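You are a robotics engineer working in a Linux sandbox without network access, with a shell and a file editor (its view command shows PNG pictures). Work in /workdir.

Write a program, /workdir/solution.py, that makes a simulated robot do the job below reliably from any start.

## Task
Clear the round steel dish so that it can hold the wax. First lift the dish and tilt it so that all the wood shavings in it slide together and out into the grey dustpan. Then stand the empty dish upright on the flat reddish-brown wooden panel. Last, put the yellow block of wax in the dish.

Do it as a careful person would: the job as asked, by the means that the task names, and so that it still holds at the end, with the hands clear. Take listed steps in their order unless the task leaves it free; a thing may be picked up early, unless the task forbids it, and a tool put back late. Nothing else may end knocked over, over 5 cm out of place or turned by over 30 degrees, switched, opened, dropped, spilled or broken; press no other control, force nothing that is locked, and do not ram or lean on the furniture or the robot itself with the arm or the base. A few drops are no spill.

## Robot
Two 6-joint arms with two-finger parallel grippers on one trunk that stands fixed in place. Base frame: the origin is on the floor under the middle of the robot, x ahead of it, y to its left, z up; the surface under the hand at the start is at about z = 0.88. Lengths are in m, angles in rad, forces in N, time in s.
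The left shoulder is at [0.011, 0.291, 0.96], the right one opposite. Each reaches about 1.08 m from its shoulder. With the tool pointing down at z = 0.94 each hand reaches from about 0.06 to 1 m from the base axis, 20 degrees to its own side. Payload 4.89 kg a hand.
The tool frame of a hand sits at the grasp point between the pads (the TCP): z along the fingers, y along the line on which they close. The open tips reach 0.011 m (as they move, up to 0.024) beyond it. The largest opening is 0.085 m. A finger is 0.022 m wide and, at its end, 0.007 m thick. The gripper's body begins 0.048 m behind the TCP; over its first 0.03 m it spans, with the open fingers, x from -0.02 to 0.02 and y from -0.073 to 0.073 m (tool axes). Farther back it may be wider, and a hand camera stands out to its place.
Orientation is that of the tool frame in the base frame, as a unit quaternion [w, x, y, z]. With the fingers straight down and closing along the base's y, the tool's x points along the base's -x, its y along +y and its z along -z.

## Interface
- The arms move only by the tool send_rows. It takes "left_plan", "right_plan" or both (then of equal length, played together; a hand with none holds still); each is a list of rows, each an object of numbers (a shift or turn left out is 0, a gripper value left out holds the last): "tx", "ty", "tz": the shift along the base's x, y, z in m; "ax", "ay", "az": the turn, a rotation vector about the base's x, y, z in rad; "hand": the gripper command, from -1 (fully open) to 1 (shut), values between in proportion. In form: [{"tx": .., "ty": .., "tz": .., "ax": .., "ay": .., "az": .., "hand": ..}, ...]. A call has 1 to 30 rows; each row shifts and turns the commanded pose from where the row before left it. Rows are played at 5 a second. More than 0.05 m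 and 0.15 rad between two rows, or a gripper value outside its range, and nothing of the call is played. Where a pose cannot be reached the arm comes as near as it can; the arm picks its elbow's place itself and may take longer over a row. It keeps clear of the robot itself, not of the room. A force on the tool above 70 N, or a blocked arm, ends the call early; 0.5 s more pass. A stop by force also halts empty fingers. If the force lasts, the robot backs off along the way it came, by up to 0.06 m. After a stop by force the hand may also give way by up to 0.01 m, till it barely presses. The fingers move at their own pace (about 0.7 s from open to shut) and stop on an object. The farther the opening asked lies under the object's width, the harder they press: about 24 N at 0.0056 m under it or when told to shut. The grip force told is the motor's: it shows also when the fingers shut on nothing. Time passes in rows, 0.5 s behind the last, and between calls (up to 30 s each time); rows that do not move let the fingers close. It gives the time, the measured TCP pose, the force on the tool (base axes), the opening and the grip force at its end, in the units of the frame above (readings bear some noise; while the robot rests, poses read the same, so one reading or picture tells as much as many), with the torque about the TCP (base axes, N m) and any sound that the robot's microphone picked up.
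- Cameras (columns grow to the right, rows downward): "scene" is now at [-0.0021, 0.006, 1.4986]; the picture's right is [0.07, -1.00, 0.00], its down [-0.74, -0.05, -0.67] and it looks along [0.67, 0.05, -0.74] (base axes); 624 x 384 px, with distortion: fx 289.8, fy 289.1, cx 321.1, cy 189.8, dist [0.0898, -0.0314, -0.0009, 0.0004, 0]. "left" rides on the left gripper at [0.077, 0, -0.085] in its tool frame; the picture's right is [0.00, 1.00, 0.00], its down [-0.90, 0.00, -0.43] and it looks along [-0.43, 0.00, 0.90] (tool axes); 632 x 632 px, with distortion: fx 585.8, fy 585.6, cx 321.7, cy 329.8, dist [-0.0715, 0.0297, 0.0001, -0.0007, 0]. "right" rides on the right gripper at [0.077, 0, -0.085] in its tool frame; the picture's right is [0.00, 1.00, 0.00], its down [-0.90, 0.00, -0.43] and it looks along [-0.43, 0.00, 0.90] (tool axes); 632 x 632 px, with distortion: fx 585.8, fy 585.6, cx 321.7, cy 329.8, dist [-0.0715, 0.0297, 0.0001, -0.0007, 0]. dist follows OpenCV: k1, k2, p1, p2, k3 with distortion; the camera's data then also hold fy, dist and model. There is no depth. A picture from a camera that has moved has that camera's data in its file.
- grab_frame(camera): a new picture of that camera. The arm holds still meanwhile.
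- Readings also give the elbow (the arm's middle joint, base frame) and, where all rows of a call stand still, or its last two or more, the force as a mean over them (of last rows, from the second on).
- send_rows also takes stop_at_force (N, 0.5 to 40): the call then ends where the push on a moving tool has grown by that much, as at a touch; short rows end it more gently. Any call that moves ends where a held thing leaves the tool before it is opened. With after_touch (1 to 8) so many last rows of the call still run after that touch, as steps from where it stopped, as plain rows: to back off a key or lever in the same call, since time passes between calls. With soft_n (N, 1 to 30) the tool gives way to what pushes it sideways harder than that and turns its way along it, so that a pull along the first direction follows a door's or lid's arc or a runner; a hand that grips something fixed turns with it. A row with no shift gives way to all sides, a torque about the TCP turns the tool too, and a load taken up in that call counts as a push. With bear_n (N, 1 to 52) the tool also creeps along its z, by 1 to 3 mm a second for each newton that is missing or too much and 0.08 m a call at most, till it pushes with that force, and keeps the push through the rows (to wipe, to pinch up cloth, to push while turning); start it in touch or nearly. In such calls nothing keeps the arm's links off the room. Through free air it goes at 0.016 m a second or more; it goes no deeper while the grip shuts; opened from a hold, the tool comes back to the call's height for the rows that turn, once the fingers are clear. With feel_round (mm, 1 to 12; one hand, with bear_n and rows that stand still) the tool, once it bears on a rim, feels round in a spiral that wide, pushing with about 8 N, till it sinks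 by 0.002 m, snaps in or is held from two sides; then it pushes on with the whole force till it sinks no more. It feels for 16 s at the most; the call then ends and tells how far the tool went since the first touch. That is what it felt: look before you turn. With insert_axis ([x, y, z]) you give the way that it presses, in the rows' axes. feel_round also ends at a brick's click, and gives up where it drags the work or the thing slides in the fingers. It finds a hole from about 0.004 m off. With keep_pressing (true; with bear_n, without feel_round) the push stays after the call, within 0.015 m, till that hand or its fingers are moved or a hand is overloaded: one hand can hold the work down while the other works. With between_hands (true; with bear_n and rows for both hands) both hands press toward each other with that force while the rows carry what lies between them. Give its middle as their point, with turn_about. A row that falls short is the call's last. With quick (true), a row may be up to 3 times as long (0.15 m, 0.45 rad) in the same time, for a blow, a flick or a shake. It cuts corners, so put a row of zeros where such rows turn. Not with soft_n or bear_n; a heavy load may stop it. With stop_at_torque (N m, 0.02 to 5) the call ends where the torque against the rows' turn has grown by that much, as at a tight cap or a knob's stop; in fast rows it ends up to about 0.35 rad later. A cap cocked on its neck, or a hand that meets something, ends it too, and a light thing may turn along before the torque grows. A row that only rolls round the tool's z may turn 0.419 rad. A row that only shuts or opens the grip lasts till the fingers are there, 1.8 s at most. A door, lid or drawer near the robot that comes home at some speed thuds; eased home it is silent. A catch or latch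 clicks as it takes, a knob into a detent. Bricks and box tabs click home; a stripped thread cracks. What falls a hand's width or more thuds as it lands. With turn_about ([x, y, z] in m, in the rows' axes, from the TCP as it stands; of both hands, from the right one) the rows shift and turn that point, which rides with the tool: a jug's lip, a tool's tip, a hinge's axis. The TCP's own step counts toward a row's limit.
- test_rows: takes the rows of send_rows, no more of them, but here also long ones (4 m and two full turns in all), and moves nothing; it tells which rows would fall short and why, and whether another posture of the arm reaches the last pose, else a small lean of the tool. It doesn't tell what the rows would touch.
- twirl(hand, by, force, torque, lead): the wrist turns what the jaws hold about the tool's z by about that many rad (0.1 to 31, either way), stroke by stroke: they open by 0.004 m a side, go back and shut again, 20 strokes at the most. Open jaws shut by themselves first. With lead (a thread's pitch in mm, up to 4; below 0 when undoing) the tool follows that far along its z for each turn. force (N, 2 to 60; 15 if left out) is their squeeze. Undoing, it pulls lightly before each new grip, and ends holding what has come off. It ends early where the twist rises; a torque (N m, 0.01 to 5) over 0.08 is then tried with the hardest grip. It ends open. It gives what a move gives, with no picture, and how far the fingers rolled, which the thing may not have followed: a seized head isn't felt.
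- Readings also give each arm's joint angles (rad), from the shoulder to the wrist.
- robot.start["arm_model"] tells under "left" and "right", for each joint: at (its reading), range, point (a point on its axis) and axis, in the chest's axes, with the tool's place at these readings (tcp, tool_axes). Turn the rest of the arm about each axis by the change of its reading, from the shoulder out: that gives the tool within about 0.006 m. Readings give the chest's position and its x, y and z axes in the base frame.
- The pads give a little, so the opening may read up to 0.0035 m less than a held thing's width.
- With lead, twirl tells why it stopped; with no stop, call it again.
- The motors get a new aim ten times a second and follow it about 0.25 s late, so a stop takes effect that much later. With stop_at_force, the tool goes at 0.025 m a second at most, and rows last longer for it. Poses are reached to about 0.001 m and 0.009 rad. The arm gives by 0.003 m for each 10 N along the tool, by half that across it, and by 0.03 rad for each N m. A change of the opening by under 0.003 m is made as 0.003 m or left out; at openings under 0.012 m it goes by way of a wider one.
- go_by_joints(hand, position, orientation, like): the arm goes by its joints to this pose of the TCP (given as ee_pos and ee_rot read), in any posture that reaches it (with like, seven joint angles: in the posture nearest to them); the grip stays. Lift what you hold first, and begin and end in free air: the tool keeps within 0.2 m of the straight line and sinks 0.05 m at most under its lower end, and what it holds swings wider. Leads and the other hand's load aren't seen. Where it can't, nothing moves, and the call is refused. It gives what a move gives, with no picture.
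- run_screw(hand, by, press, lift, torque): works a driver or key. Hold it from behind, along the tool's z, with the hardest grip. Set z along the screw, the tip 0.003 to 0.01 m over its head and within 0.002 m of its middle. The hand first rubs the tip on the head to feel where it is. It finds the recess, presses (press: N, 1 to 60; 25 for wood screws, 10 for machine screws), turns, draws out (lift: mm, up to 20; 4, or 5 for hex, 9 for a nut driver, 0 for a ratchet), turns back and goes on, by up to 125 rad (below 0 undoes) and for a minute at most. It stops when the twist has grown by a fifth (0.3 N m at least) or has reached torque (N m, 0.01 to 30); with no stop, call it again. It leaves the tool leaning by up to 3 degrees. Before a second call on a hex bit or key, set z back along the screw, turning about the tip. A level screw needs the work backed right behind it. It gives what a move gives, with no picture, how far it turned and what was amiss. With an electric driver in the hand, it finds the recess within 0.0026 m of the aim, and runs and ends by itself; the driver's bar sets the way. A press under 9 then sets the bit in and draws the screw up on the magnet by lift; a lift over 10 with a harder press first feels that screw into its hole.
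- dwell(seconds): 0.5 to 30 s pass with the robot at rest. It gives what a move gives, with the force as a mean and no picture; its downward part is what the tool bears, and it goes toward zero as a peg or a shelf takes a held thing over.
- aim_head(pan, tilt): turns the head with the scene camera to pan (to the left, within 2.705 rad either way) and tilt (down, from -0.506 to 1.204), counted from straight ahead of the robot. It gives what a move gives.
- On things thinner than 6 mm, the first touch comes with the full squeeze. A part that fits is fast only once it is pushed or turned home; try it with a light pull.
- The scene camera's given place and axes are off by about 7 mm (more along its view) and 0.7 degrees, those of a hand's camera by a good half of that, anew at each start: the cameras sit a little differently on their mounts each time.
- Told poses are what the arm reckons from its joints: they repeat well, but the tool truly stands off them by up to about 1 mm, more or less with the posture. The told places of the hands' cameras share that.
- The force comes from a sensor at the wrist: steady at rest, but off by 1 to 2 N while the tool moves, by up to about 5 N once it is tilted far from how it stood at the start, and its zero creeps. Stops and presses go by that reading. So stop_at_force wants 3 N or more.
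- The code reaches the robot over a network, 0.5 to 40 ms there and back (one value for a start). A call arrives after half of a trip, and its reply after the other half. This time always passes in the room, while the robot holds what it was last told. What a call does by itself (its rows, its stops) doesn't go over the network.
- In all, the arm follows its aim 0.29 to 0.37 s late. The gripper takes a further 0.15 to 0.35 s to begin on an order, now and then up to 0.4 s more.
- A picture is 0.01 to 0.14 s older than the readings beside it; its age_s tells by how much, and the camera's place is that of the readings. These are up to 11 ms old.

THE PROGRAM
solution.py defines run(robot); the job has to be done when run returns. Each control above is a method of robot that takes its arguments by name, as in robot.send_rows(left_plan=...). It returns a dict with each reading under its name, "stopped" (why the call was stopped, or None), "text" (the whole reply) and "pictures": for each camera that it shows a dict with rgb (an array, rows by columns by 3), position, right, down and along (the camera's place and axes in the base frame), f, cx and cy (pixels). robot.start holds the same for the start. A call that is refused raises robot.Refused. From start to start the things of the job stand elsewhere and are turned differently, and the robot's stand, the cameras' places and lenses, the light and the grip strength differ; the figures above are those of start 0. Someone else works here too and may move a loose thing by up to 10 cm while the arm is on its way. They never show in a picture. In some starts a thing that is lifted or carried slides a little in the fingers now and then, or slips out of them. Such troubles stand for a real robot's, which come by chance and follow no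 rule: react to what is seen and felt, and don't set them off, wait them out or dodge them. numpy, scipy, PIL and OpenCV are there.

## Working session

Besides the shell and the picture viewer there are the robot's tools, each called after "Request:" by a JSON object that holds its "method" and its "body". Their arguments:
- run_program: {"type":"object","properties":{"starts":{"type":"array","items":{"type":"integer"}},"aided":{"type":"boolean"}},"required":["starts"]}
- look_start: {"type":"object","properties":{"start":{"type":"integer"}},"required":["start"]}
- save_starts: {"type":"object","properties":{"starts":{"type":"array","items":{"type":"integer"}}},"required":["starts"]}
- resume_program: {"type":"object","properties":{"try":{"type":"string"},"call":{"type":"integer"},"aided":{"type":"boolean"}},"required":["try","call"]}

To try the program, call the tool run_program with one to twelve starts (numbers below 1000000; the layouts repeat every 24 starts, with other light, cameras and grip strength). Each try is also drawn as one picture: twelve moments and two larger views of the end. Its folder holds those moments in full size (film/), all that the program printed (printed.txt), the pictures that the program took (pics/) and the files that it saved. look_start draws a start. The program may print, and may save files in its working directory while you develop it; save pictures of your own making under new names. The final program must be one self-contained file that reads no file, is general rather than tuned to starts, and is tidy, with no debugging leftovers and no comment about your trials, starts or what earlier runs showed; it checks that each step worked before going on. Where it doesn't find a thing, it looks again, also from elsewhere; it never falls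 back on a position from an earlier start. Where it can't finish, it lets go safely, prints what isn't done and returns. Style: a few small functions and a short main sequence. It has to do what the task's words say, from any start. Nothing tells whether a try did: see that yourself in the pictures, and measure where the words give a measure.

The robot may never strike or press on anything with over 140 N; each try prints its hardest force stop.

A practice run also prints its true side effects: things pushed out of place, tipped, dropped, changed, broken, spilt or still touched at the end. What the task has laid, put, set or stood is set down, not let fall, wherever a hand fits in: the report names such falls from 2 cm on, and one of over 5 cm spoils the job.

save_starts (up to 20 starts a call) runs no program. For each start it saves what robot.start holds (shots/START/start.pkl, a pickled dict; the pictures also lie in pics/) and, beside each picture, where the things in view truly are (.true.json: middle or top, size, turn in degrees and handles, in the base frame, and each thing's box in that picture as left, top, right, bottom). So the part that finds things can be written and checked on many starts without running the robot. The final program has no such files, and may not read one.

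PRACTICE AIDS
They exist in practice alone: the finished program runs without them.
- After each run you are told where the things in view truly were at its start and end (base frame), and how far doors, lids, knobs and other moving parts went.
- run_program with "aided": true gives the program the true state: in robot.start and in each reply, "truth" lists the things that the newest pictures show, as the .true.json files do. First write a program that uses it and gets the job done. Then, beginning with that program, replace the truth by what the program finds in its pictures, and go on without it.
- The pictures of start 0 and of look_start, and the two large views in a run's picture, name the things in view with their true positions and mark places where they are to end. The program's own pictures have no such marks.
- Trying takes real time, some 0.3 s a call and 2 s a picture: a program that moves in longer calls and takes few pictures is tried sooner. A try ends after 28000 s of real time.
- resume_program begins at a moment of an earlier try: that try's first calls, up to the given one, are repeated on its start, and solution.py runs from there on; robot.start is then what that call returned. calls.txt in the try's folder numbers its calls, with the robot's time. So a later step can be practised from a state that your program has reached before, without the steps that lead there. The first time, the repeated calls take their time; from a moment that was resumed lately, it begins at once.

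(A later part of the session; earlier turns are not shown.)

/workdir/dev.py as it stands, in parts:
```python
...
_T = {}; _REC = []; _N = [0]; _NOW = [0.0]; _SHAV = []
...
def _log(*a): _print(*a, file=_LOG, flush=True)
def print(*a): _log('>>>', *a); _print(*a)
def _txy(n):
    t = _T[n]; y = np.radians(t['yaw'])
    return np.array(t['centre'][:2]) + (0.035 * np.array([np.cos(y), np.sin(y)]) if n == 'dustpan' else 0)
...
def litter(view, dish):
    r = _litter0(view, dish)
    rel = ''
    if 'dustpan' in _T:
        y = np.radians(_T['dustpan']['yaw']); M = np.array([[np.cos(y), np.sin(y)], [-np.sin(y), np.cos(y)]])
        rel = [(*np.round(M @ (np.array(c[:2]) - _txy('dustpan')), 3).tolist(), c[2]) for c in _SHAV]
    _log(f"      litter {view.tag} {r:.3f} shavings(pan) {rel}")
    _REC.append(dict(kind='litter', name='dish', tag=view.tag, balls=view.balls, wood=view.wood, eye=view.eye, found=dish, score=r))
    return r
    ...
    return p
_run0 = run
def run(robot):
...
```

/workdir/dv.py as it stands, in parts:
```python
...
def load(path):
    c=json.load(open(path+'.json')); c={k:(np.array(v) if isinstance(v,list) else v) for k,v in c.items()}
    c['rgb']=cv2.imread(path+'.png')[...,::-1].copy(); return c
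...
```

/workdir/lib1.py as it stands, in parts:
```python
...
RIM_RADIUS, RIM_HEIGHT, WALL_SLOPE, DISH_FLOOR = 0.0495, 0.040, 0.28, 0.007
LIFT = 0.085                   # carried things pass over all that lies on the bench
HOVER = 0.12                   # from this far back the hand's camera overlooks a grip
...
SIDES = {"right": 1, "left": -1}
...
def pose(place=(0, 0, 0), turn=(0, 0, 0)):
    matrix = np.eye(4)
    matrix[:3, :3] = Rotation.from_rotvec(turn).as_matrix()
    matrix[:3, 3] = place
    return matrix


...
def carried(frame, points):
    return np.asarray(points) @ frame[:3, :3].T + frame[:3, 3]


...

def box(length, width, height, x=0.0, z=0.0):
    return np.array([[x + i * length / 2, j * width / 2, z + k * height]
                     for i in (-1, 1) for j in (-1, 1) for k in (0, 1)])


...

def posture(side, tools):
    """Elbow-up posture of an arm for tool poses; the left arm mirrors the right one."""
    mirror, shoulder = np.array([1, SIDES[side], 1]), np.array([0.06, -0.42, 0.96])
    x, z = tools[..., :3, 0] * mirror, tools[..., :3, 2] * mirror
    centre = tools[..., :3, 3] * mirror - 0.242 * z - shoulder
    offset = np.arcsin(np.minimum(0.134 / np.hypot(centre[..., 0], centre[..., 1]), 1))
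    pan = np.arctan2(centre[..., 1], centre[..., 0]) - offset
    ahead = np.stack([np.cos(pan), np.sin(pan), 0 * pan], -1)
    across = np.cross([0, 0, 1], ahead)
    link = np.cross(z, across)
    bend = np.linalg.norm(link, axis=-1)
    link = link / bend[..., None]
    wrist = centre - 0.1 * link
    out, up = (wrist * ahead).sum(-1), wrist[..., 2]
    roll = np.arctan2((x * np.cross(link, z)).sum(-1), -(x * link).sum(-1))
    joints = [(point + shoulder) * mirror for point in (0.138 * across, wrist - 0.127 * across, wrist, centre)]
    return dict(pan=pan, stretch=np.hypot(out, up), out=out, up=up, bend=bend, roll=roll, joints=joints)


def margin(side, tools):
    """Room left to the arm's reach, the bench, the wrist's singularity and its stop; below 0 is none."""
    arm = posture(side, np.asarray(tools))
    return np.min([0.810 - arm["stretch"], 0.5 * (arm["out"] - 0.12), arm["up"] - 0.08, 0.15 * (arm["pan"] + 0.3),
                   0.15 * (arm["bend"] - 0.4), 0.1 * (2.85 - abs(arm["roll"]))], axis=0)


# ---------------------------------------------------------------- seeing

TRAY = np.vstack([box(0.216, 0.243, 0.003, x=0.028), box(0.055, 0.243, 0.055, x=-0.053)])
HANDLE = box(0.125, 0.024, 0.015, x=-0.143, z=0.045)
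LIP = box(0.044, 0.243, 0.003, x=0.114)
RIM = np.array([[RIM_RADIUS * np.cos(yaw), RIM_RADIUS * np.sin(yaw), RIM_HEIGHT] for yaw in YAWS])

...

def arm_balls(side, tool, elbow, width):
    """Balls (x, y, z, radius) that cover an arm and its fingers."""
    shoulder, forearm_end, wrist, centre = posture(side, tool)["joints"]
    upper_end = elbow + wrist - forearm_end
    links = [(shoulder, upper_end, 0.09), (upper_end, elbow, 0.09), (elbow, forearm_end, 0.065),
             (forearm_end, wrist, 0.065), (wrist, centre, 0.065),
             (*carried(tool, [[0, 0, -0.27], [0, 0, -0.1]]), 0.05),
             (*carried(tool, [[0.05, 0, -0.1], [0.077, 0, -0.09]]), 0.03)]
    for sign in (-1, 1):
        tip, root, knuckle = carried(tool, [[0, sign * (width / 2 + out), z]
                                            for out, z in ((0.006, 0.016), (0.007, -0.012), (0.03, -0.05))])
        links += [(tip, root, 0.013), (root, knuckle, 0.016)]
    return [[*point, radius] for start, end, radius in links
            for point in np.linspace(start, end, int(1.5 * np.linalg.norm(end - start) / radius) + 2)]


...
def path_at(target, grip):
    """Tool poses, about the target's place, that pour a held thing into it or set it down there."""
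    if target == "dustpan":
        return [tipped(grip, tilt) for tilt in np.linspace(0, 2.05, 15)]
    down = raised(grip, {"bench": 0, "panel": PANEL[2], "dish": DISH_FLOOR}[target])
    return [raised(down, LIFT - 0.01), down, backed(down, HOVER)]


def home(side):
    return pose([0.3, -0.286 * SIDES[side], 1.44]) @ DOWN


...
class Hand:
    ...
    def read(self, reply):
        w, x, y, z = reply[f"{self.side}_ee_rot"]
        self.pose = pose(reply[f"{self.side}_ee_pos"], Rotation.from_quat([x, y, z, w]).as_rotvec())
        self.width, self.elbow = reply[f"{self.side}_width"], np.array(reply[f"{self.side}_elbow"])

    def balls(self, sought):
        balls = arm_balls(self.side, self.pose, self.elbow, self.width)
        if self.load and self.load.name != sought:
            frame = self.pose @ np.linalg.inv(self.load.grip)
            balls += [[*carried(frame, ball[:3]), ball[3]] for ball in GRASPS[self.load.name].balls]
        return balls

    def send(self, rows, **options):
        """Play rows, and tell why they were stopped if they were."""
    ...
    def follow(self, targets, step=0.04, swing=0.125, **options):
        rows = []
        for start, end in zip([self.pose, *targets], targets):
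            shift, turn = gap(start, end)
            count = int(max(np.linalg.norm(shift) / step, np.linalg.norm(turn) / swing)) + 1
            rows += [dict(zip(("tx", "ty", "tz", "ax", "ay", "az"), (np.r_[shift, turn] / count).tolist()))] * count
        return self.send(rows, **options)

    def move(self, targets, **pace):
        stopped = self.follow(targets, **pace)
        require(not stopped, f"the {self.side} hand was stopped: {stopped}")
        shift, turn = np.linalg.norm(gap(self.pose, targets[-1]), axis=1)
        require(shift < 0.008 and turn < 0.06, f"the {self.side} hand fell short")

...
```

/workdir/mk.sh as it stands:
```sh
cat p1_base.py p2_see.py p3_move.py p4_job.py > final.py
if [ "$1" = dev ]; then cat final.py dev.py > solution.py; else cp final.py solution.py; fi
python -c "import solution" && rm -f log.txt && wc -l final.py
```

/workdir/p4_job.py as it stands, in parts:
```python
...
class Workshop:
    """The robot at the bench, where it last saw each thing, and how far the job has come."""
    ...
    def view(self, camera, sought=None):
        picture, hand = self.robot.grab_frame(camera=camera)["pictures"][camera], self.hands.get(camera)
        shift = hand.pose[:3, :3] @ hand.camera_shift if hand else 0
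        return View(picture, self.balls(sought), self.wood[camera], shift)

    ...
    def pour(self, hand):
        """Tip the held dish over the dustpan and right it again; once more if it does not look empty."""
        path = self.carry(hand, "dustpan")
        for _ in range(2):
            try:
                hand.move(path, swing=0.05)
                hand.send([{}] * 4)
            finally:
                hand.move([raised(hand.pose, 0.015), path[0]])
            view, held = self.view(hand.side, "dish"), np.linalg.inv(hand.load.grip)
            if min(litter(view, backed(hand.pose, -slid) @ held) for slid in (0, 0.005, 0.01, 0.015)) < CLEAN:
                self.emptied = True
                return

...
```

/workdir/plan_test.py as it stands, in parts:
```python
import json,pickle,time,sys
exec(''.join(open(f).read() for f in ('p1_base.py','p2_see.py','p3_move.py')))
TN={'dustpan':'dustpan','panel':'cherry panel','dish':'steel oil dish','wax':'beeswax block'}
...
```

```bash
cd /workdir && python - <<'EOF'
import re
s=open('p1_base.py').read()
old=s[s.index('def posture(side, tools):'):]
new='''def posture(side, tools):
    """Elbow-up posture of an arm for tool poses; the left arm mirrors the right one."""
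    mirror, shoulder = np.array([1, SIDES[side], 1]), np.array([0.06, -0.42, 0.96])
    x, z = tools[..., :3, 0] * mirror, tools[..., :3, 2] * mirror
    centre = tools[..., :3, 3] * mirror - 0.242 * z - shoulder
    offset = np.arcsin(np.minimum(0.134 / np.hypot(centre[..., 0], centre[..., 1]), 1))
    pan = np.arctan2(centre[..., 1], centre[..., 0]) - offset
    across = np.stack([-np.sin(pan), np.cos(pan), 0 * pan], -1)
    link = np.cross(z, across)
    bend = np.linalg.norm(link, axis=-1)
    link = link / bend[..., None]
    wrist = centre - 0.1 * link
    span = wrist - 0.134 * across
    stretch = np.linalg.norm(span, axis=-1, keepdims=True)
    part = 0.5 + (UPPER_ARM ** 2 - FOREARM ** 2) / (2 * stretch ** 2)
    elbow = part * span + np.sqrt(np.maximum((UPPER_ARM / stretch) ** 2 - part ** 2, 0)) * np.cross(span, across)
    forearm, gripper = (span - elbow) / FOREARM, centre + 0.142 * z - span - 0.007 * across
    tuck = gripper - np.minimum(dot(gripper, forearm), 0)[..., None] * forearm
    joints = [0.138 * across, elbow + 0.138 * across, elbow + 0.007 * across, span + 0.007 * across, wrist, centre]
    return dict(pan=pan, stretch=stretch[..., 0], out=np.cross(span, across)[..., 2], up=span[..., 2], bend=bend,
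                roll=np.arctan2(dot(x, np.cross(link, z)), -dot(x, link)), tuck=np.linalg.norm(tuck, axis=-1),
                joints=[(joint + shoulder) * mirror for joint in joints])


def margin(side, tools):
    """Room left to the arm's reach, the bench, the robot itself, the wrist's singularity and its stop."""
    arm = posture(side, np.asarray(tools))
    return np.min([0.810 - arm["stretch"], arm["up"] - 0.08, 0.5 * (arm["out"] - 0.12), 0.15 * (arm["pan"] + 0.3),
                   2 * (arm["tuck"] - 0.127), 0.15 * (arm["bend"] - 0.4), 0.1 * (2.85 - abs(arm["roll"]))], axis=0)


'''
s=s.replace(old,new)
s=s.replace('''def box(length''','''def dot(one, other):
    return (one * other).sum(axis=-1)


def box(length''')
s=s.replace('''LIFT = 0.085 ''','''UPPER_ARM, FOREARM = 0.425, 0.392
LIFT = 0.085 ''')
open('p1_base.py','w').write(s)
s=open('p2_see.py').read()
s=s.replace('''def arm_balls(side, tool, elbow, width):
    """Balls (x, y, z, radius) that cover an arm and its fingers."""
    shoulder, forearm_end, wrist, centre = posture(side, tool)["joints"]
    upper_end = elbow + wrist - forearm_end
    links = [(shoulder, upper_end, 0.09), (upper_end, elbow, 0.09), (elbow, forearm_end, 0.065),
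             (forearm_end, wrist, 0.065), (wrist, centre, 0.065),
             (*carried(tool, [[0, 0, -0.27], [0, 0, -0.1]]), 0.05),
''','''def arm_balls(side, tool, width):
    """Balls (x, y, z, radius) that cover an arm and its fingers."""
    joints = posture(side, tool)["joints"]
    links = [*zip(joints, joints[1:], (0.09, 0.09, 0.065, 0.065, 0.065)),
             (*carried(tool, [[0, 0, -0.27], [0, 0, -0.1]]), 0.05),
''')
open('p2_see.py','w').write(s)
s=open('p3_move.py').read()
s=s.replace('''        self.width, self.elbow = reply[f"{self.side}_width"], np.array(reply[f"{self.side}_elbow"])''','''        self.width = reply[f"{self.side}_width"]''')
s=s.replace('arm_balls(self.side, self.pose, self.elbow, self.width)','arm_balls(self.side, self.pose, self.width)')
open('p3_move.py','w').write(s)
EOF
cat p1_base.py p2_see.py p3_move.py > lib1.py; cat > t16.py <<'EOF'
from lib1 import *
import pickle,re
T=pose([0.6111, -0.0992, 1.0345],Rotation.from_quat([-0.19, -0.648, 0.673,-0.303]).as_rotvec())
print(posture('right',T), margin('right',T))
print(posture('left',home('left')))
out=pickle.load(open('runs/011_start0/tests.pkl','rb'))
g=[margin('right',w[-15:]).min() for w,t in out if 'every row' in t]
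b=[margin('right',w[-15:]).min() for w,t in out if 'every row' not in t]
print(np.round(b,3), np.mean(np.array(g)<0))
EOF
python t16.py; python plan_test.py
```

```text
{'pan': np.float64(0.6473111015613605), 'stretch': array(0.78336722), 'out': array(0.7685942), 'up': array(0.15141717), 'bend': np.float64(0.4938343334545704), 'roll': np.float64(2.4364470128522964), 'tuck': np.float64(0.09453789741667203), 'joints': [array([-0.02322002, -0.30991627,  0.96      ]), array([ 0.27893514, -0.08149597,  1.15274705]), array([ 0.35793386, -0.18599574,  1.15274705]), array([0.66889259, 0.04907979, 1.11141717]), array([0.59230605, 0.15038873, 1.11141717]), array([0.57798316, 0.13956106, 1.01304229])]} -0.06492420516665595
{'pan': np.float64(0.0), 'stretch': array(0.73544816), 'out': array(0.14), 'up': array(0.722), 'bend': np.float64(1.0), 'roll': np.float64(0.0), 'tuck': np.float64(0.20914298872970183), 'joints': [array([0.06 , 0.282, 0.96 ]), array([-0.04098967,  0.282     ,  1.37282694]), array([-0.04098967,  0.413     ,  1.37282694]), array([0.2  , 0.413, 1.682]), array([0.2  , 0.286, 1.682]), array([0.3  , 0.286, 1.682])]}
[-0.044 -0.083 -0.042 -0.051 -0.059 -0.083 -0.038 -0.072 -0.057 -0.079
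 -0.073 -0.113 -0.049 -0.107 -0.051 -0.074 -0.057 -0.053 -0.068] 0.11548556430446194
 0 | l lean 30 cam+0.42 +0.020/29 [+0.017] +0.038/16 [+0.033] S dir-140 lip0.089 +0.071/20 [+0.070] +0.010/22 | l lean  0 cam-0.00 +0.018/17 [+0.065] +0.036/12 [+0.018] +0.010/24 0.2s
 1 | r lean 16 cam-0.00 +0.023/22 [+0.076] +0.016/15 [+0.016] S dir  85 lip0.090 +0.017/20 [+0.017] +0.010/25 | l lean 11 cam-0.20 +0.023/21 [+0.087] +0.044/ 8 [+0.044] +0.010/24 0.2s
 2 | r lean 16 cam-0.00 +0.022/23 [+0.075] +0.084/10 [+0.019] S dir -55 lip0.090 +0.033/11 [+0.033] +0.010/24 | l lean 11 cam-0.20 +0.021/22 [+0.050] +0.015/ 8 [+0.015] +0.010/24 0.2s
 3 | l lean 30 cam+0.42 +0.021/27 [+0.018] +0.034/17 [+0.019] S dir  30 lip0.089 +0.070/21 [+0.071] +0.010/23 | l lean 11 cam-0.20 +0.022/24 [+0.069] +0.057/ 6 [+0.057] +0.010/23 0.2s
 4 | r lean 21 cam+0.24 +0.023/22 [+0.080] +0.080/17 [+0.016] S dir-100 lip0.080 +0.016/19 [+0.016] +0.010/25 | l lean 11 cam-0.20 +0.023/23 [+0.070] +0.059/11 [+0.057] +0.010/23 0.2s
 5 | l lean 16 cam-0.00 +0.022/23 [+0.088] +0.085/18 [+0.026] S dir -80 lip0.090 +0.070/20 [+0.070] +0.010/21 | l lean  0 cam-0.00 +0.023/22 [+0.090] +0.049/11 [+0.049] +0.010/22 0.2s
 6 | l lean 38 cam+0.54 +0.024/17 [+0.082] +0.058/12 [+0.015] S dir 140 lip0.084 +0.063/18 [+0.061] +0.010/29 | l lean  0 cam-0.00 +0.015/16 [+0.090] +0.090/11 [+0.090] +0.010/22 0.2s
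 7 | r lean 16 cam-0.00 +0.023/23 [+0.067] +0.015/16 [+0.015] S dir  95 lip0.090 +0.032/18 [+0.061] +0.010/23 | l lean 11 cam-0.20 +0.021/20 [+0.088] +0.041/ 7 [+0.041] +0.010/24 0.2s
 8 | r lean 38 cam+0.54 +0.023/23 [+0.058] +0.031/18 [+0.015] S dir -75 lip0.084 +0.011/23 [+0.011] +0.010/32 | l lean  0 cam-0.00 +0.022/19 [+0.090] +0.045/ 9 [+0.045] +0.010/22 0.2s
 9 | r lean 16 cam-0.00 +0.022/23 [+0.077] +0.066/18 [+0.046] S dir-150 lip0.090 +0.016/19 [+0.016] +0.010/25 | l lean 11 cam-0.20 +0.021/25 [+0.020] +0.025/ 7 [+0.034] +0.010/24 0.2s
10 | r lean 16 cam-0.00 +0.022/23 [+0.066] +0.071/17 [+0.018] S dir -80 lip0.090 +0.066/13 [+0.066] +0.010/23 | l lean 11 cam-0.20 +0.021/21 [+0.048] +0.047/10 [+0.047] +0.010/23 0.2s
11 | r lean 21 cam+0.24 +0.022/24 [+0.061] +0.066/16 [+0.046] S dir 165 lip0.080 +0.016/17 [+0.016] +0.010/25 | l lean 23 cam-0.39 +0.021/22 [+0.071] +0.053/ 7 [+0.053] +0.010/24 0.2s
12 | r lean 16 cam-0.00 +0.023/22 [+0.084] +0.048/16 [+0.044] S dir 170 lip0.090 +0.030/20 [+0.030] +0.010/24 | l lean 11 cam-0.20 +0.021/20 [+0.088] +0.055/ 6 [+0.055] +0.010/23 0.2s
13 | r lean 16 cam-0.00 +0.022/24 [+0.060] +0.031/19 [+0.028] S dir-180 lip0.090 +0.044/19 [+0.060] +0.010/23 | r lean 23 cam-0.39 +0.020/23 [+0.078] +0.051/16 [+0.051] +0.010/24 0.2s
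14 | l lean 16 cam-0.00 +0.020/23 [+0.086] +0.085/11 [+0.024] S dir -55 lip0.090 +0.066/24 [+0.066] +0.010/22 | l lean  0 cam-0.00 +0.021/24 [+0.034] +0.040/ 8 [+0.033] +0.010/23 0.2s
15 | r lean 21 cam+0.24 +0.023/21 [+0.080] +0.080/13 [+0.020] S dir-135 lip0.080 +0.015/17 [+0.015] +0.010/26 | l lean  0 cam-0.00 +0.023/23 [+0.081] +0.054/ 9 [+0.036] +0.010/23 0.2s
16 | r lean 16 cam-0.00 +0.023/21 [+0.079] +0.083/15 [+0.018] S dir-155 lip0.090 +0.084/12 [+0.084] +0.010/21 | l lean  0 cam-0.00 +0.020/24 [+0.033] +0.038/ 9 [+0.031] +0.010/23 0.2s
17 | l lean 30 cam+0.42 +0.021/27 [+0.016] +0.032/13 [+0.017] S dir  70 lip0.089 +0.063/21 [+0.063] +0.010/22 | l lean  0 cam-0.00 +0.023/24 [+0.046] +0.034/ 7 [+0.034] +0.010/23 0.2s
18 | r lean 38 cam+0.54 +0.022/26 [+0.058] +0.001/40 [+0.021] S dir  85 lip0.084 +0.005/21 [+0.005] S +0.010/27 | l lean 11 cam-0.20 +0.022/24 [+0.053] +0.030/11 [+0.030] +0.010/25 0.2s
19 | r lean 16 cam-0.00 +0.022/23 [+0.070] +0.075/18 [+0.016] S dir-145 lip0.090 +0.084/14 [+0.087] +0.010/22 | l lean 11 cam-0.20 +0.020/19 [+0.087] +0.069/ 7 [+0.069] +0.010/23 0.2s
20 | l lean 21 cam+0.24 +0.022/23 [+0.081] +0.080/14 [+0.024] S dir -55 lip0.080 +0.054/20 [+0.054] +0.010/22 | l lean  0 cam-0.00 +0.023/24 [+0.041] +0.030/13 [+0.030] +0.010/23 0.2s
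21 | l lean 16 cam-0.00 +0.022/25 [+0.022] +0.041/19 [+0.015] S dir 115 lip0.090 +0.084/23 [+0.080] +0.010/22 | l lean  0 cam-0.00 +0.024/23 [+0.044] +0.051/ 7 [+0.052] +0.010/22 0.2s
22 | r lean 16 cam-0.00 +0.023/23 [+0.059] +0.019/15 [+0.019] S dir  60 lip0.090 +0.029/19 [+0.029] +0.010/24 | l lean 11 cam-0.20 +0.021/20 [+0.088] +0.067/ 8 [+0.066] +0.010/23 0.2s
23 | l lean 16 cam-0.00 +0.022/25 [+0.027] +0.049/17 [+0.050] S dir-170 lip0.090 +0.071/23 [+0.069] +0.010/22 | l lean  0 cam-0.00 +0.022/21 [+0.090] +0.046/ 9 [+0.028] +0.010/23 0.2s
```

```bash
cd /workdir && python - <<'EOF'
s=open('p4_job.py').read()
old=s[s.index("            try:\n                hand.move(path, swing=0.05)"):s.index("            view, held = self.view(hand.side")]
s=s.replace(old,'''            hand.follow(path, swing=0.05)
            hand.send([{}] * 4)
            hand.move(path[-3::-2])
''')
open('p4_job.py','w').write(s)
s=open('dev.py').read()
s=s.replace('''_run0 = run''','''_carry0 = Workshop.carry
def _carry(self, hand, target):
    path = _carry0(self, hand, target)
    if target == 'dustpan':
        f = path[0] @ np.linalg.inv(path_at(target, hand.load.grip)[0]); _AIM[:] = [f]
        if 'dustpan' in _T:
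            y = np.radians(_T['dustpan']['yaw']); M = np.array([[np.cos(y), np.sin(y)], [-np.sin(y), np.cos(y)]])
            d = M @ f[:2, 0]; _log(f"      AIM dir {np.degrees(np.arctan2(d[1], d[0])):.0f} at {np.round(M @ (f[:2, 3] - _txy('dustpan')), 3)}")
    return path
Workshop.carry = _carry
_AIM = []
_run0 = run''')
s=s.replace('''    _log(f"      litter {view.tag} {r:.3f} shavings(pan) {rel}")''','''    _log(f"      litter {view.tag} {r:.3f} shavings(pan) {rel}")
    if _AIM and _SHAV: _log('      SCATTER', [np.round(carried(np.linalg.inv(_AIM[0]), c)[:2], 3).tolist() for c in _SHAV]); _AIM[:] = []''')
open('dev.py','w').write(s)
EOF
sh mk.sh dev; cat summ.py
```

```text
678 final.py
import sys,glob,re,pickle,numpy as np
for run in sorted(glob.glob(f'runs/{sys.argv[1]}_*'),key=lambda r:int(r.split('start')[1])):
    L=open(run+'/log.txt').read().split('\n'); out=[]
    for l in L:
        if '>>>' in l: out.append(l.strip()[4:60])
        if 'GRIP' in l: out.append(' '.join(l.split()[1:7]))
        if 'litter' in l: out.append('L'+l.split()[3])
        if 'STOP' in l and 'force on the tool changed' not in l: out.append(l.split()[0]+' '+l.split()[1]+' '+l[l.index('STOP')+32:][:30])
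    sh=[l for l in L if 'litter' in l]
    print(run[5:],'|'.join(out)); print('      ',sh[-1].split('(pan)')[1] if sh else '')
```

Request:
{"method": "run_program", "body": {"starts": [26,34,48,51,50,53,54,55,56,57,59,60], "aided": true}}

```text
start 26: the program ran to its end; ended at 200 s after 92 calls; force stops 0; side effects: none; picture: runs/012_start26/film.png
truly, at the start (base frame, m): steel oil dish middle [0.894, -0.164, 0.9], turned -129.0 degrees; dustpan middle [0.596, -0.109, 0.912], turned -7.0 degrees; wood shaving middle [0.879, -0.172, 0.896], turned -129.0 degrees; wood shaving middle [0.9, -0.151, 0.893], turned -127.0 degrees; wood shaving middle [0.915, -0.181, 0.895], turned -129.0 degrees; cherry panel middle [0.885, 0.044, 0.889], turned -9.0 degrees; beeswax block middle [0.835, 0.278, 0.891], turned 20.0 degrees; sanding block middle [0.56, 0.11, 0.895], turned -100.0 degrees; diamond sharpening stone middle [0.55, 0.4, 0.893], turned -179.0 degrees; leather strop middle [0.679, 0.356, 0.888], turned 179.0 degrees; short pine board middle [0.373, 0.42, 0.89], turned 180.0 degrees
truly, at the end (base frame, m): steel oil dish middle [0.88, 0.004, 0.918], turned -91.0 degrees; dustpan middle [0.596, -0.109, 0.912], turned -7.0 degrees; wood shaving middle [0.662, -0.146, 0.895], turned 76.0 degrees; wood shaving middle [0.703, -0.129, 0.891], turned 75.0 degrees; wood shaving middle [0.68, -0.123, 0.892], turned 179.0 degrees; cherry panel middle [0.885, 0.044, 0.889], turned -10.0 degrees; beeswax block middle [0.88, 0.003, 0.916], turned -10.0 degrees
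Looking again: the wax is not where it should be.
Looking again: the wax slipped out of the fingers.
Looking again: the wax slipped out of the fingers.
Done: the shavings are poured out, and the dish stands on the panel with the wax in it.

start 34: the program ran to its end; ended at 140 s after 61 calls; force stops 0; side effects: none; picture: runs/012_start34/film.png
truly, at the start (base frame, m): steel oil dish middle [0.911, -0.246, 0.9], turned 33.0 degrees; dustpan middle [0.433, -0.146, 0.912], turned 13.0 degrees; wood shaving middle [0.928, -0.243, 0.896], turned 33.0 degrees; wood shaving middle [0.902, -0.257, 0.893], turned 35.0 degrees; wood shaving middle [0.897, -0.224, 0.895], turned 33.0 degrees; cherry panel middle [0.837, 0.049, 0.889], turned -108.0 degrees; beeswax block middle [0.759, 0.323, 0.891], turned -107.0 degrees; sanding block middle [0.51, 0.16, 0.895], turned -100.0 degrees; diamond sharpening stone middle [0.5, 0.45, 0.893], turned -179.0 degrees
truly, at the end (base frame, m): steel oil dish middle [0.837, 0.049, 0.918], turned 85.0 degrees; dustpan middle [0.433, -0.146, 0.912], turned 13.0 degrees; wood shaving middle [0.495, -0.135, 0.894], turned 113.0 degrees; wood shaving middle [0.475, -0.179, 0.89], turned 95.0 degrees; wood shaving middle [0.459, -0.158, 0.893], turned 32.0 degrees; cherry panel middle [0.837, 0.049, 0.889], turned -108.0 degrees; beeswax block middle [0.837, 0.049, 0.916], turned -165.0 degrees
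Looking again: the wax is not where it should be.
Done: the shavings are poured out, and the dish stands on the panel with the wax in it.

start 48: the program ran to its end; ended at 143 s after 63 calls; force stops 0; side effects: none; picture: runs/012_start48/film.png
truly, at the start (base frame, m): steel oil dish middle [0.821, -0.253, 0.9], turned -53.0 degrees; dustpan middle [0.513, -0.141, 0.912], turned 159.0 degrees; wood shaving middle [0.826, -0.27, 0.896], turned -53.0 degrees; wood shaving middle [0.81, -0.244, 0.893], turned -51.0 degrees; wood shaving middle [0.843, -0.237, 0.895], turned -53.0 degrees; cherry panel middle [0.871, 0.247, 0.889], turned -99.0 degrees; beeswax block middle [0.538, 0.22, 0.891], turned 76.0 degrees; sanding block middle [0.56, 0.11, 0.895], turned -100.0 degrees; diamond sharpening stone middle [0.55, 0.4, 0.893], turned -179.0 degrees; short pine board middle [0.373, 0.42, 0.89], turned 180.0 degrees
truly, at the end (base frame, m): steel oil dish middle [0.87, 0.246, 0.918], turned 35.0 degrees; dustpan middle [0.513, -0.141, 0.912], turned 159.0 degrees; wood shaving middle [0.533, -0.106, 0.894], turned 28.0 degrees; wood shaving middle [0.447, -0.087, 0.891], turned -78.0 degrees; wood shaving middle [0.49, -0.116, 0.892], turned -114.0 degrees; cherry panel middle [0.871, 0.247, 0.889], turned -99.0 degrees; beeswax block middle [0.871, 0.246, 0.916], turned 80.0 degrees
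Looking again: the left hand was stopped: stopped in row 8 (left hand): the held thing left the tool; the commanded pose is now the measured one.
Done: the shavings are poured out, and the dish stands on the panel with the wax in it.

start 51: the program ran to its end; ended at 114 s after 47 calls; force stops 0; side effects: none; picture: runs/012_start51/film.png
truly, at the start (base frame, m): steel oil dish middle [0.892, -0.152, 0.9], turned -3.0 degrees; dustpan middle [0.431, -0.21, 0.912], turned 2.0 degrees; wood shaving middle [0.907, -0.16, 0.896], turned -3.0 degrees; wood shaving middle [0.878, -0.155, 0.893], turned -1.0 degrees; wood shaving middle [0.894, -0.126, 0.895], turned -3.0 degrees; cherry panel middle [0.882, 0.163, 0.889], turned 176.0 degrees; beeswax block middle [0.807, 0.005, 0.891], turned -5.0 degrees; sanding block middle [0.51, 0.06, 0.895], turned -100.0 degrees; diamond sharpening stone middle [0.5, 0.35, 0.893], turned -179.0 degrees; leather strop middle [0.629, 0.306, 0.888], turned 179.0 degrees; short pine board middle [0.323, 0.37, 0.89], turned 180.0 degrees
truly, at the end (base frame, m): steel oil dish middle [0.885, 0.161, 0.918], turned 62.0 degrees; dustpan middle [0.431, -0.21, 0.912], turned 2.0 degrees; wood shaving middle [0.467, -0.191, 0.894], turned 166.0 degrees; wood shaving middle [0.512, -0.199, 0.891], turned -136.0 degrees; wood shaving middle [0.472, -0.225, 0.892], turned 144.0 degrees; cherry panel middle [0.882, 0.163, 0.889], turned 176.0 degrees; beeswax block middle [0.886, 0.161, 0.916], turned 8.0 degrees
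Done: the shavings are poured out, and the dish stands on the panel with the wax in it.

start 50: the program ran to its end; ended at 167 s after 78 calls; force stops 0; side effects: none; picture: runs/012_start50/film.png
truly, at the start (base frame, m): steel oil dish middle [0.894, -0.164, 0.9], turned -129.0 degrees; dustpan middle [0.596, -0.109, 0.912], turned -7.0 degrees; wood shaving middle [0.879, -0.172, 0.896], turned -129.0 degrees; wood shaving middle [0.9, -0.151, 0.893], turned -127.0 degrees; wood shaving middle [0.915, -0.181, 0.895], turned -129.0 degrees; cherry panel middle [0.885, 0.044, 0.889], turned -9.0 degrees; beeswax block middle [0.835, 0.278, 0.891], turned 20.0 degrees; sanding block middle [0.56, 0.11, 0.895], turned -100.0 degrees
truly, at the end (base frame, m): steel oil dish middle [0.884, 0.035, 0.918], turned -102.0 degrees; dustpan middle [0.596, -0.109, 0.912], turned -7.0 degrees; wood shaving middle [0.685, -0.152, 0.895], turned -8.0 degrees; wood shaving middle [0.666, -0.118, 0.894], turned 122.0 degrees; wood shaving middle [0.685, -0.131, 0.894], turned 171.0 degrees; cherry panel middle [0.885, 0.044, 0.889], turned -9.0 degrees; beeswax block middle [0.885, 0.035, 0.916], turned 0.0 degrees
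Looking again: the wax is not where it should be.
Looking again: the wax slipped out of the fingers.
Done: the shavings are poured out, and the dish stands on the panel with the wax in it.

start 53: the program ran to its end; ended at 143 s after 62 calls; force stops 0; side effects: none; picture: runs/012_start53/film.png
truly, at the start (base frame, m): steel oil dish middle [0.838, 0.053, 0.9], turned -172.0 degrees; dustpan middle [0.411, -0.121, 0.912], turned 90.0 degrees; wood shaving middle [0.821, 0.057, 0.896], turned -172.0 degrees; wood shaving middle [0.851, 0.058, 0.893], turned -170.0 degrees; wood shaving middle [0.841, 0.026, 0.895], turned -172.0 degrees; cherry panel middle [0.811, 0.267, 0.889], turned -158.0 degrees; beeswax block middle [0.697, -0.014, 0.891], turned -115.0 degrees; sanding block middle [0.51, 0.16, 0.895], turned -100.0 degrees; diamond sharpening stone middle [0.5, 0.45, 0.893], turned -179.0 degrees; leather strop middle [0.629, 0.406, 0.888], turned 179.0 degrees; short pine board middle [0.323, 0.47, 0.89], turned 180.0 degrees
truly, at the end (base frame, m): steel oil dish middle [0.809, 0.269, 0.918], turned -156.0 degrees; dustpan middle [0.411, -0.121, 0.912], turned 90.0 degrees; wood shaving middle [0.441, -0.082, 0.893], turned -70.0 degrees; wood shaving middle [0.435, -0.063, 0.89], turned -146.0 degrees; wood shaving middle [0.388, -0.099, 0.892], turned -28.0 degrees; cherry panel middle [0.811, 0.267, 0.889], turned -158.0 degrees; beeswax block middle [0.808, 0.269, 0.916], turned -90.0 degrees
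Looking again: the wax slipped out of the fingers.
Done: the shavings are poured out, and the dish stands on the panel with the wax in it.

start 54: the program ran to its end; ended at 232 s after 101 calls; force stops 0; side effects: none; picture: runs/012_start54/film.png
truly, at the start (base frame, m): steel oil dish middle [0.491, 0.234, 0.9], turned -125.0 degrees; dustpan middle [0.713, 0.28, 0.912], turned -93.0 degrees; wood shaving middle [0.477, 0.225, 0.896], turned -125.0 degrees; wood shaving middle [0.496, 0.247, 0.893], turned -123.0 degrees; wood shaving middle [0.513, 0.218, 0.895], turned -125.0 degrees; cherry panel middle [0.271, -0.233, 0.889], turned -95.0 degrees; beeswax block middle [0.35, 0.083, 0.891], turned 52.0 degrees
truly, at the end (base frame, m): steel oil dish middle [0.272, -0.233, 0.918], turned 107.0 degrees; dustpan middle [0.713, 0.28, 0.912], turned -93.0 degrees; wood shaving middle [0.72, 0.286, 0.892], turned -91.0 degrees; wood shaving middle [0.701, 0.25, 0.894], turned -60.0 degrees; wood shaving middle [0.738, 0.252, 0.894], turned 66.0 degrees; cherry panel middle [0.271, -0.233, 0.889], turned -95.0 degrees; beeswax block middle [0.35, 0.083, 0.891], turned 52.0 degrees; leather strop middle [0.521, -0.306, 0.888], turned -1.0 degrees
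Looking again: the wax is nowhere to be seen.
Looking again: the right hand fell short.
Looking again: the right hand fell short.
Looking again: the right hand fell short.
Looking again: the right hand fell short.
Looking again: the right hand fell short.
Looking again: the right hand fell short.
Looking again: the right hand fell short.
Looking again: the right hand fell short.
Looking again: the right hand fell short.
Not done: putting the wax in

start 55: the program ran to its end; ended at 142 s after 62 calls; force stops 0; side effects: none; picture: runs/012_start55/film.png
truly, at the start (base frame, m): steel oil dish middle [0.858, -0.282, 0.9], turned 12.0 degrees; dustpan middle [0.479, -0.197, 0.912], turned -85.0 degrees; wood shaving middle [0.875, -0.285, 0.896], turned 12.0 degrees; wood shaving middle [0.845, -0.289, 0.893], turned 14.0 degrees; wood shaving middle [0.853, -0.256, 0.895], turned 12.0 degrees; cherry panel middle [0.85, 0.06, 0.889], turned -78.0 degrees; beeswax block middle [0.669, 0.099, 0.891], turned -135.0 degrees; sanding block middle [0.51, 0.11, 0.895], turned -100.0 degrees
truly, at the end (base frame, m): steel oil dish middle [0.852, 0.059, 0.918], turned 113.0 degrees; dustpan middle [0.479, -0.197, 0.912], turned -85.0 degrees; wood shaving middle [0.494, -0.208, 0.894], turned 35.0 degrees; wood shaving middle [0.499, -0.262, 0.89], turned 139.0 degrees; wood shaving middle [0.506, -0.237, 0.893], turned -13.0 degrees; cherry panel middle [0.85, 0.06, 0.889], turned -78.0 degrees; beeswax block middle [0.853, 0.059, 0.916], turned -165.0 degrees
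Looking again: the wax slipped out of the fingers.
Done: the shavings are poured out, and the dish stands on the panel with the wax in it.

start 56: the program ran to its end; ended at 154 s after 65 calls; force stops 0; side effects: none; picture: runs/012_start56/film.png
truly, at the start (base frame, m): steel oil dish middle [0.866, -0.338, 0.9], turned 22.0 degrees; dustpan middle [0.389, -0.264, 0.912], turned 45.0 degrees; wood shaving middle [0.883, -0.338, 0.896], turned 22.0 degrees; wood shaving middle [0.855, -0.346, 0.893], turned 24.0 degrees; wood shaving middle [0.856, -0.313, 0.895], turned 22.0 degrees; cherry panel middle [0.831, 0.284, 0.889], turned -131.0 degrees; beeswax block middle [0.64, 0.098, 0.891], turned 107.0 degrees; sanding block middle [0.51, 0.06, 0.895], turned -100.0 degrees
truly, at the end (base frame, m): steel oil dish middle [0.831, 0.286, 0.918], turned 82.0 degrees; dustpan middle [0.389, -0.264, 0.912], turned 44.0 degrees; wood shaving middle [0.453, -0.249, 0.892], turned 39.0 degrees; wood shaving middle [0.426, -0.276, 0.89], turned 92.0 degrees; wood shaving middle [0.462, -0.184, 0.894], turned -142.0 degrees; cherry panel middle [0.831, 0.284, 0.889], turned -131.0 degrees; beeswax block middle [0.831, 0.286, 0.916], turned 125.0 degrees
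Looking again: the dish has to change hands.
Done: the shavings are poured out, and the dish stands on the panel with the wax in it.

start 57: the program ran to its end; ended at 114 s after 47 calls; force stops 0; side effects: none; picture: runs/012_start57/film.png
truly, at the start (base frame, m): steel oil dish middle [0.872, -0.209, 0.9], turned 69.0 degrees; dustpan middle [0.442, -0.21, 0.912], turned 125.0 degrees; wood shaving middle [0.884, -0.197, 0.896], turned 69.0 degrees; wood shaving middle [0.87, -0.223, 0.893], turned 71.0 degrees; wood shaving middle [0.847, -0.199, 0.895], turned 69.0 degrees; cherry panel middle [0.878, 0.105, 0.889], turned -90.0 degrees; beeswax block middle [0.802, -0.064, 0.891], turned 21.0 degrees; sanding block middle [0.51, 0.11, 0.895], turned -100.0 degrees
truly, at the end (base frame, m): steel oil dish middle [0.877, 0.106, 0.918], turned 137.0 degrees; dustpan middle [0.442, -0.21, 0.912], turned 125.0 degrees; wood shaving middle [0.466, -0.166, 0.892], turned -131.0 degrees; wood shaving middle [0.425, -0.195, 0.89], turned 137.0 degrees; wood shaving middle [0.457, -0.223, 0.891], turned 158.0 degrees; cherry panel middle [0.878, 0.105, 0.889], turned -90.0 degrees; beeswax block middle [0.877, 0.106, 0.916], turned 18.0 degrees
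Done: the shavings are poured out, and the dish stands on the panel with the wax in it.

start 59: the program ran to its end; ended at 110 s after 47 calls; force stops 0; side effects: none; picture: runs/012_start59/film.png
truly, at the start (base frame, m): steel oil dish middle [0.938, -0.258, 0.9], turned 148.0 degrees; dustpan middle [0.587, -0.192, 0.912], turned -178.0 degrees; wood shaving middle [0.928, -0.245, 0.896], turned 148.0 degrees; wood shaving middle [0.951, -0.262, 0.893], turned 150.0 degrees; wood shaving middle [0.923, -0.281, 0.895], turned 148.0 degrees; cherry panel middle [0.908, 0.068, 0.889], turned -50.0 degrees; beeswax block middle [0.746, 0.063, 0.891], turned -89.0 degrees; sanding block middle [0.56, 0.11, 0.895], turned -100.0 degrees; diamond sharpening stone middle [0.55, 0.4, 0.893], turned -179.0 degrees
truly, at the end (base frame, m): steel oil dish middle [0.912, 0.064, 0.918], turned -160.0 degrees; dustpan middle [0.587, -0.192, 0.912], turned -178.0 degrees; wood shaving middle [0.58, -0.219, 0.892], turned -171.0 degrees; wood shaving middle [0.538, -0.224, 0.89], turned 46.0 degrees; wood shaving middle [0.558, -0.16, 0.893], turned 73.0 degrees; cherry panel middle [0.908, 0.068, 0.889], turned -50.0 degrees; beeswax block middle [0.912, 0.064, 0.916], turned -45.0 degrees
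Done: the shavings are poured out, and the dish stands on the panel with the wax in it.

start 60: the program ran to its end; ended at 113 s after 47 calls; force stops 0; side effects: none; picture: runs/012_start60/film.png
truly, at the start (base frame, m): steel oil dish middle [0.771, -0.136, 0.9], turned 170.0 degrees; dustpan middle [0.433, -0.198, 0.912], turned 167.0 degrees; wood shaving middle [0.756, -0.127, 0.896], turned 170.0 degrees; wood shaving middle [0.785, -0.135, 0.893], turned 172.0 degrees; wood shaving middle [0.766, -0.162, 0.895], turned 170.0 degrees; cherry panel middle [0.853, 0.103, 0.889], turned -156.0 degrees; beeswax block middle [0.69, 0.131, 0.891], turned 37.0 degrees; sanding block middle [0.51, 0.11, 0.895], turned -100.0 degrees; diamond sharpening stone middle [0.5, 0.4, 0.893], turned -179.0 degrees; leather strop middle [0.629, 0.356, 0.888], turned 179.0 degrees; short pine board middle [0.323, 0.42, 0.89], turned 180.0 degrees
truly, at the end (base frame, m): steel oil dish middle [0.854, 0.104, 0.918], turned -126.0 degrees; dustpan middle [0.433, -0.198, 0.912], turned 167.0 degrees; wood shaving middle [0.395, -0.168, 0.893], turned -12.0 degrees; wood shaving middle [0.417, -0.15, 0.89], turned 1.0 degrees; wood shaving middle [0.369, -0.216, 0.893], turned -116.0 degrees; cherry panel middle [0.853, 0.103, 0.889], turned -156.0 degrees; beeswax block middle [0.855, 0.104, 0.916], turned 19.0 degrees
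Done: the shavings are poured out, and the dish stands on the panel with the wax in it.
```

```bash
cd /workdir && grep -h -A0 "AIM\|SCATTER" runs/012_*/log.txt | cut -c1-150; sed -n '20,100p' runs/012_start54/log.txt | cut -c1-170
```

```text
      AIM dir -55 at [0.033 0.006]
--
      SCATTER [[0.029, -0.018], [0.034, 0.026], [0.017, 0.008]]
--
      AIM dir -80 at [0.013 0.   ]
--
      SCATTER [[0.006, 0.014], [0.039, -0.021], [0.014, -0.028]]
--
      AIM dir -140 at [0.012 0.001]
--
      SCATTER [[0.067, -0.002], [-0.008, 0.044], [0.023, 0.002]]
--
      AIM dir -55 at [ 0.024 -0.   ]
--
      SCATTER [[0.027, 0.02]]
--
      AIM dir -39 at [ 0.013 -0.001]
--
      SCATTER [[-0.021, 0.007], [0.02, 0.028], [0.003, -0.017]]
--
      AIM dir -85 at [0.013 0.001]
--
      SCATTER [[0.026, 0.008], [-0.024, -0.024]]
--
      AIM dir 140 at [ 0.02  -0.001]
--
      SCATTER [[0.052, 0.033], [0.012, 0.023], [0.039, -0.003]]
--
      AIM dir 96 at [ 0.007 -0.002]
--
      SCATTER [[0.018, 0.029], [0.013, -0.025], [0.025, -0.002]]
--
      AIM dir -81 at [0.016 0.002]
--
      SCATTER [[0.037, -0.001], [0.031, -0.039]]
--
      AIM dir -144 at [ 0.013 -0.001]
--
      SCATTER [[0.046, 0.021], [0.017, -0.02], [0.057, -0.036]]
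--
      AIM dir 164 at [ 0.011 -0.001]
--
      SCATTER [[0.045, -0.016], [0.005, -0.031]]
--
      AIM dir 170 at [ 0.012 -0.003]
--
      SCATTER [[-0.0, 0.018], [0.013, 0.043], [-0.006, -0.036]]
  6 t=16.5 l n=1 [0.3003, 0.2869, 1.4396] w=0.0201 F=[0.4, -0.3, 0.2] hand=0.53
  7 t=19.8 l n=13 [0.5138, 0.1319, 1.0161] w=0.0201 F=[-1.5, 0.6, -0.5]
  8 grab_frame {'camera': 'left'}
      refine dish (8, 'left') [0.492 0.234 0.88 ] tilt 0 score 0.43 moved 2 err [1. 0.]
  9 t=25.1 l n=17 [0.4843, 0.1725, 0.9485] w=0.0201 F=[-1.3, 0.4, -0.3]
 10 grab_frame {'camera': 'left'}
      refine dish (10, 'left') [0.492 0.234 0.88 ] tilt 0 score 0.31 moved 0 err [1. 0.]
 11 t=28.5 l n=8 [0.4728, 0.1897, 0.9205] w=0.0201 F=[-1.3, 0.1, -0.6]
 12 t=29.8 l n=1 [0.4728, 0.1897, 0.9204] w=0.0065 F=[-1.2, 0.0, -0.4] hand=1.00
        T dish [0.492, 0.233, 0.901] yaw -127.0 tilt 2
 13 t=32.1 l n=8 [0.4729, 0.19, 1.005] w=0.0065 F=[-1.8, 0.0, -1.9]
        T dish [0.492, 0.233, 0.986] yaw -127.0 tilt 2
 14 t=35.2 l n=12 [0.6146, 0.1948, 1.0066] w=0.0065 F=[-1.0, -0.2, -1.1]
        T dish [0.66, 0.185, 0.987] yaw 155.0 tilt 2
 15 grab_frame {'camera': 'left'}
      refine dustpan (15, 'left') [0.71  0.238 0.88 ] tilt 0 score 0.08 moved 10 err [-1. -8.] dyaw 0
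      AIM dir 140 at [ 0.02  -0.001]
 16 t=42.1 l n=30 [0.6576, 0.2311, 0.9846] w=0.0065 F=[1.1, -2.2, 1.2]
        T dish [0.677, 0.192, 0.958] yaw 142.0 tilt 80
 17 t=45.4 l n=13 [0.6887, 0.2642, 1.0284] w=0.0065 F=[1.9, -4.5, 2.3]
        T dish [0.7, 0.216, 1.015] yaw 130.0 tilt 116
 18 t=46.9 l n=4 [0.6887, 0.2642, 1.0292] w=0.0065 F=[1.8, -4.9, 1.8]
 19 t=51.8 l n=21 [0.6144, 0.1851, 1.0057] w=0.0065 F=[-1.0, -0.3, -0.5]
        T dish [0.66, 0.175, 0.986] yaw 155.0 tilt 2
 20 grab_frame {'camera': 'left'}
      litter (20, 'left') 0.001 shavings(pan) [(-0.041, 0.007, 0.892), (-0.004, -0.01, 0.894), (-0.008, 0.026, 0.894)]
      SCATTER [[0.052, 0.033], [0.012, 0.023], [0.039, -0.003]]
      litter (20, 'left') 0.000 shavings(pan) [(-0.041, 0.007, 0.892), (-0.004, -0.01, 0.894), (-0.008, 0.026, 0.894)]
      litter (20, 'left') 0.000 shavings(pan) [(-0.041, 0.007, 0.892), (-0.004, -0.01, 0.894), (-0.008, 0.026, 0.894)]
      litter (20, 'left') 0.008 shavings(pan) [(-0.041, 0.007, 0.892), (-0.004, -0.01, 0.894), (-0.008, 0.026, 0.894)]
 21 t=56.2 l n=18 [0.25, -0.1907, 1.0128] w=0.006 F=[0.9, -0.2, 0.1]
        T dish [0.272, -0.233, 0.993] yaw 105.0 tilt 4
 22 grab_frame {'camera': 'left'}
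      refine panel (22, 'left') [ 0.271 -0.234  0.88 ] tilt 0 score 0.15 moved 0 err [ 0. -1.] dyaw 1
 23 t=57.6 l n=3 [0.2495, -0.1914, 0.9785] w=0.006 F=[0.5, -0.7, 1.0]
        T dish [0.272, -0.233, 0.958] yaw 105.0 tilt 4
 24 t=62.5 l n=25 [0.2496, -0.1912, 0.94] w=0.006 F=[0.1, -0.8, 1.7] STOP stopped in row 22 (left hand): the force on the tool changed by as muc
        T dish [0.272, -0.233, 0.921] yaw 106.0 tilt 4
 25 t=63.8 l n=1 [0.2496, -0.1912, 0.9401] w=0.0189 F=[0.4, -0.6, 1.4] hand=0.55
        T dish [0.272, -0.233, 0.918] yaw 107.0 tilt 0
 26 t=65.9 l n=7 [0.176, -0.1856, 1.035] w=0.0189 F=[0.4, -0.8, 0.5]
 27 grab_frame {'camera': 'left'}
      refine dish (27, 'left') [ 0.272 -0.233  0.898] tilt 0 score 0.46 moved 1 err [ 0. -0.]
      litter (27, 'left') 0.000 shavings(pan) [(-0.041, 0.007, 0.892), (-0.004, -0.01, 0.894), (-0.008, 0.026, 0.894)]
 28 t=69.0 l n=29 [0.1862, -0.1455, 1.0696] w=0.0189 F=[0.3, -1.2, 0.6]
 29 grab_frame {'camera': 'scene'}
 30 grab_frame {'camera': 'right'}
 31 grab_frame {'camera': 'left'}
      locate wax (29, 'scene') [ 0.429 -0.221  0.88 ] tilt 0 score 0.16 moved 292 err [  79. -304.] dyaw -33
      locate wax (30, 'right') [ 0.188 -0.096  0.88 ] tilt 0 score 0.26 moved 443 err [-162. -179.] dyaw 71
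      locate wax (31, 'left') [ 0.249 -0.218  0.88 ] tilt 0 score 0.25 moved 430 err [-101. -301.] dyaw 74
      locate wax (31, 'left') [ 0.2   -0.163  0.898] tilt 0 score 0.22 moved 74 err [-150. -246.] dyaw -15
 32 aim_head {'pan': -0.5, 'tilt': 0.8}
 33 grab_frame {'camera': 'scene'}
      locate wax (33, 'scene') [ 0.439 -0.168  0.88 ] tilt 0 score 0.16 moved 247 err [  89. -251.] dyaw -28
 34 aim_head {'pan': 0.5, 'tilt': 0.8}
 35 grab_frame {'camera': 'scene'}
      locate wax (35, 'scene') [ 0.435 -0.313  0.88 ] tilt 0 score 0.16 moved 364 err [  85. -396.] dyaw -36
 36 aim_head {'pan': 0.0, 'tilt': 0.8}
 37 grab_frame {'camera': 'scene'}
      locate wax (37, 'scene') [ 0.413 -0.241  0.88 ] tilt 0 score 0.16 moved 318 err [  63. -324.] dyaw -35
>>> Looking again: the wax is nowhere to be seen.
 38 t=76.9 l n=27 [0.1861, -0.1456, 1.0694] w=0.0189 F=[0.0, -1.3, 0.6]
 39 grab_frame {'camera': 'scene'}
 40 grab_frame {'camera': 'right'}
 41 grab_frame {'camera': 'left'}
      locate dustpan (39, 'scene') [0.72 0.24 0.88] tilt 0 score 0.75 moved 260 err [ 9. -5.] dyaw 2
      locate dustpan (40, 'right') [1.025 0.03  0.88 ] tilt 0 score 0.34 moved 406 err [ 314. -215.] dyaw 16
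      locate dustpan (41, 'left') [ 0.565 -0.44   0.88 ] tilt 0 score 0.15 moved 443 err [-146. -685.] dyaw -156
      locate panel (39, 'scene') [ 1.002 -0.084  0.88 ] tilt 0 score 0.71 moved 392 err [731. 149.] dyaw -72
      locate panel (40, 'right') [ 1.01  -0.229  0.88 ] tilt 0 score 0.62 moved 452 err [739.   4.] dyaw -85
      locate panel (41, 'left') [ 0.273 -0.236  0.88 ] tilt 0 score 0.35 moved 420 err [ 2. -3.] dyaw 1
      locate dish (39, 'scene') [ 0.556 -0.591  0.88 ] tilt 0 score 0.51 moved 594 err [ 284. -358.]
      locate dish (40, 'right') [ 0.271 -0.231  0.88 ] tilt 0 score 0.92 moved 419 err [-1.  2.]
      locate dish (41, 'left') [ 0.284 -0.246  0.88 ] tilt 0 score 0.55 moved 416 err [ 12. -13.]
      GRIP dish right lean 30 room +0.025 cam +0.42 yaw -105 ('panel',)
 42 t=87.3 r n=1 [0.2998, -0.2855, 1.4399] w=0.0204 F=[-0.2, -0.2, -0.2] hand=0.53
 43 t=90.4 r n=12 [0.2575, -0.1394, 1.0363] w=0.0204 F=[0.5, -0.8, 1.6]
>>> Looking again: the right hand fell short.
 44 t=93.5 r n=12 [0.2998, -0.2855, 1.439] w=0.0204 F=[-0.8, -0.3, 0.2]
 45 t=94.4 l n=27 [0.1874, -0.1435, 1.0711] w=0.0189 F=[0.2, -1.1, 0.3]
```

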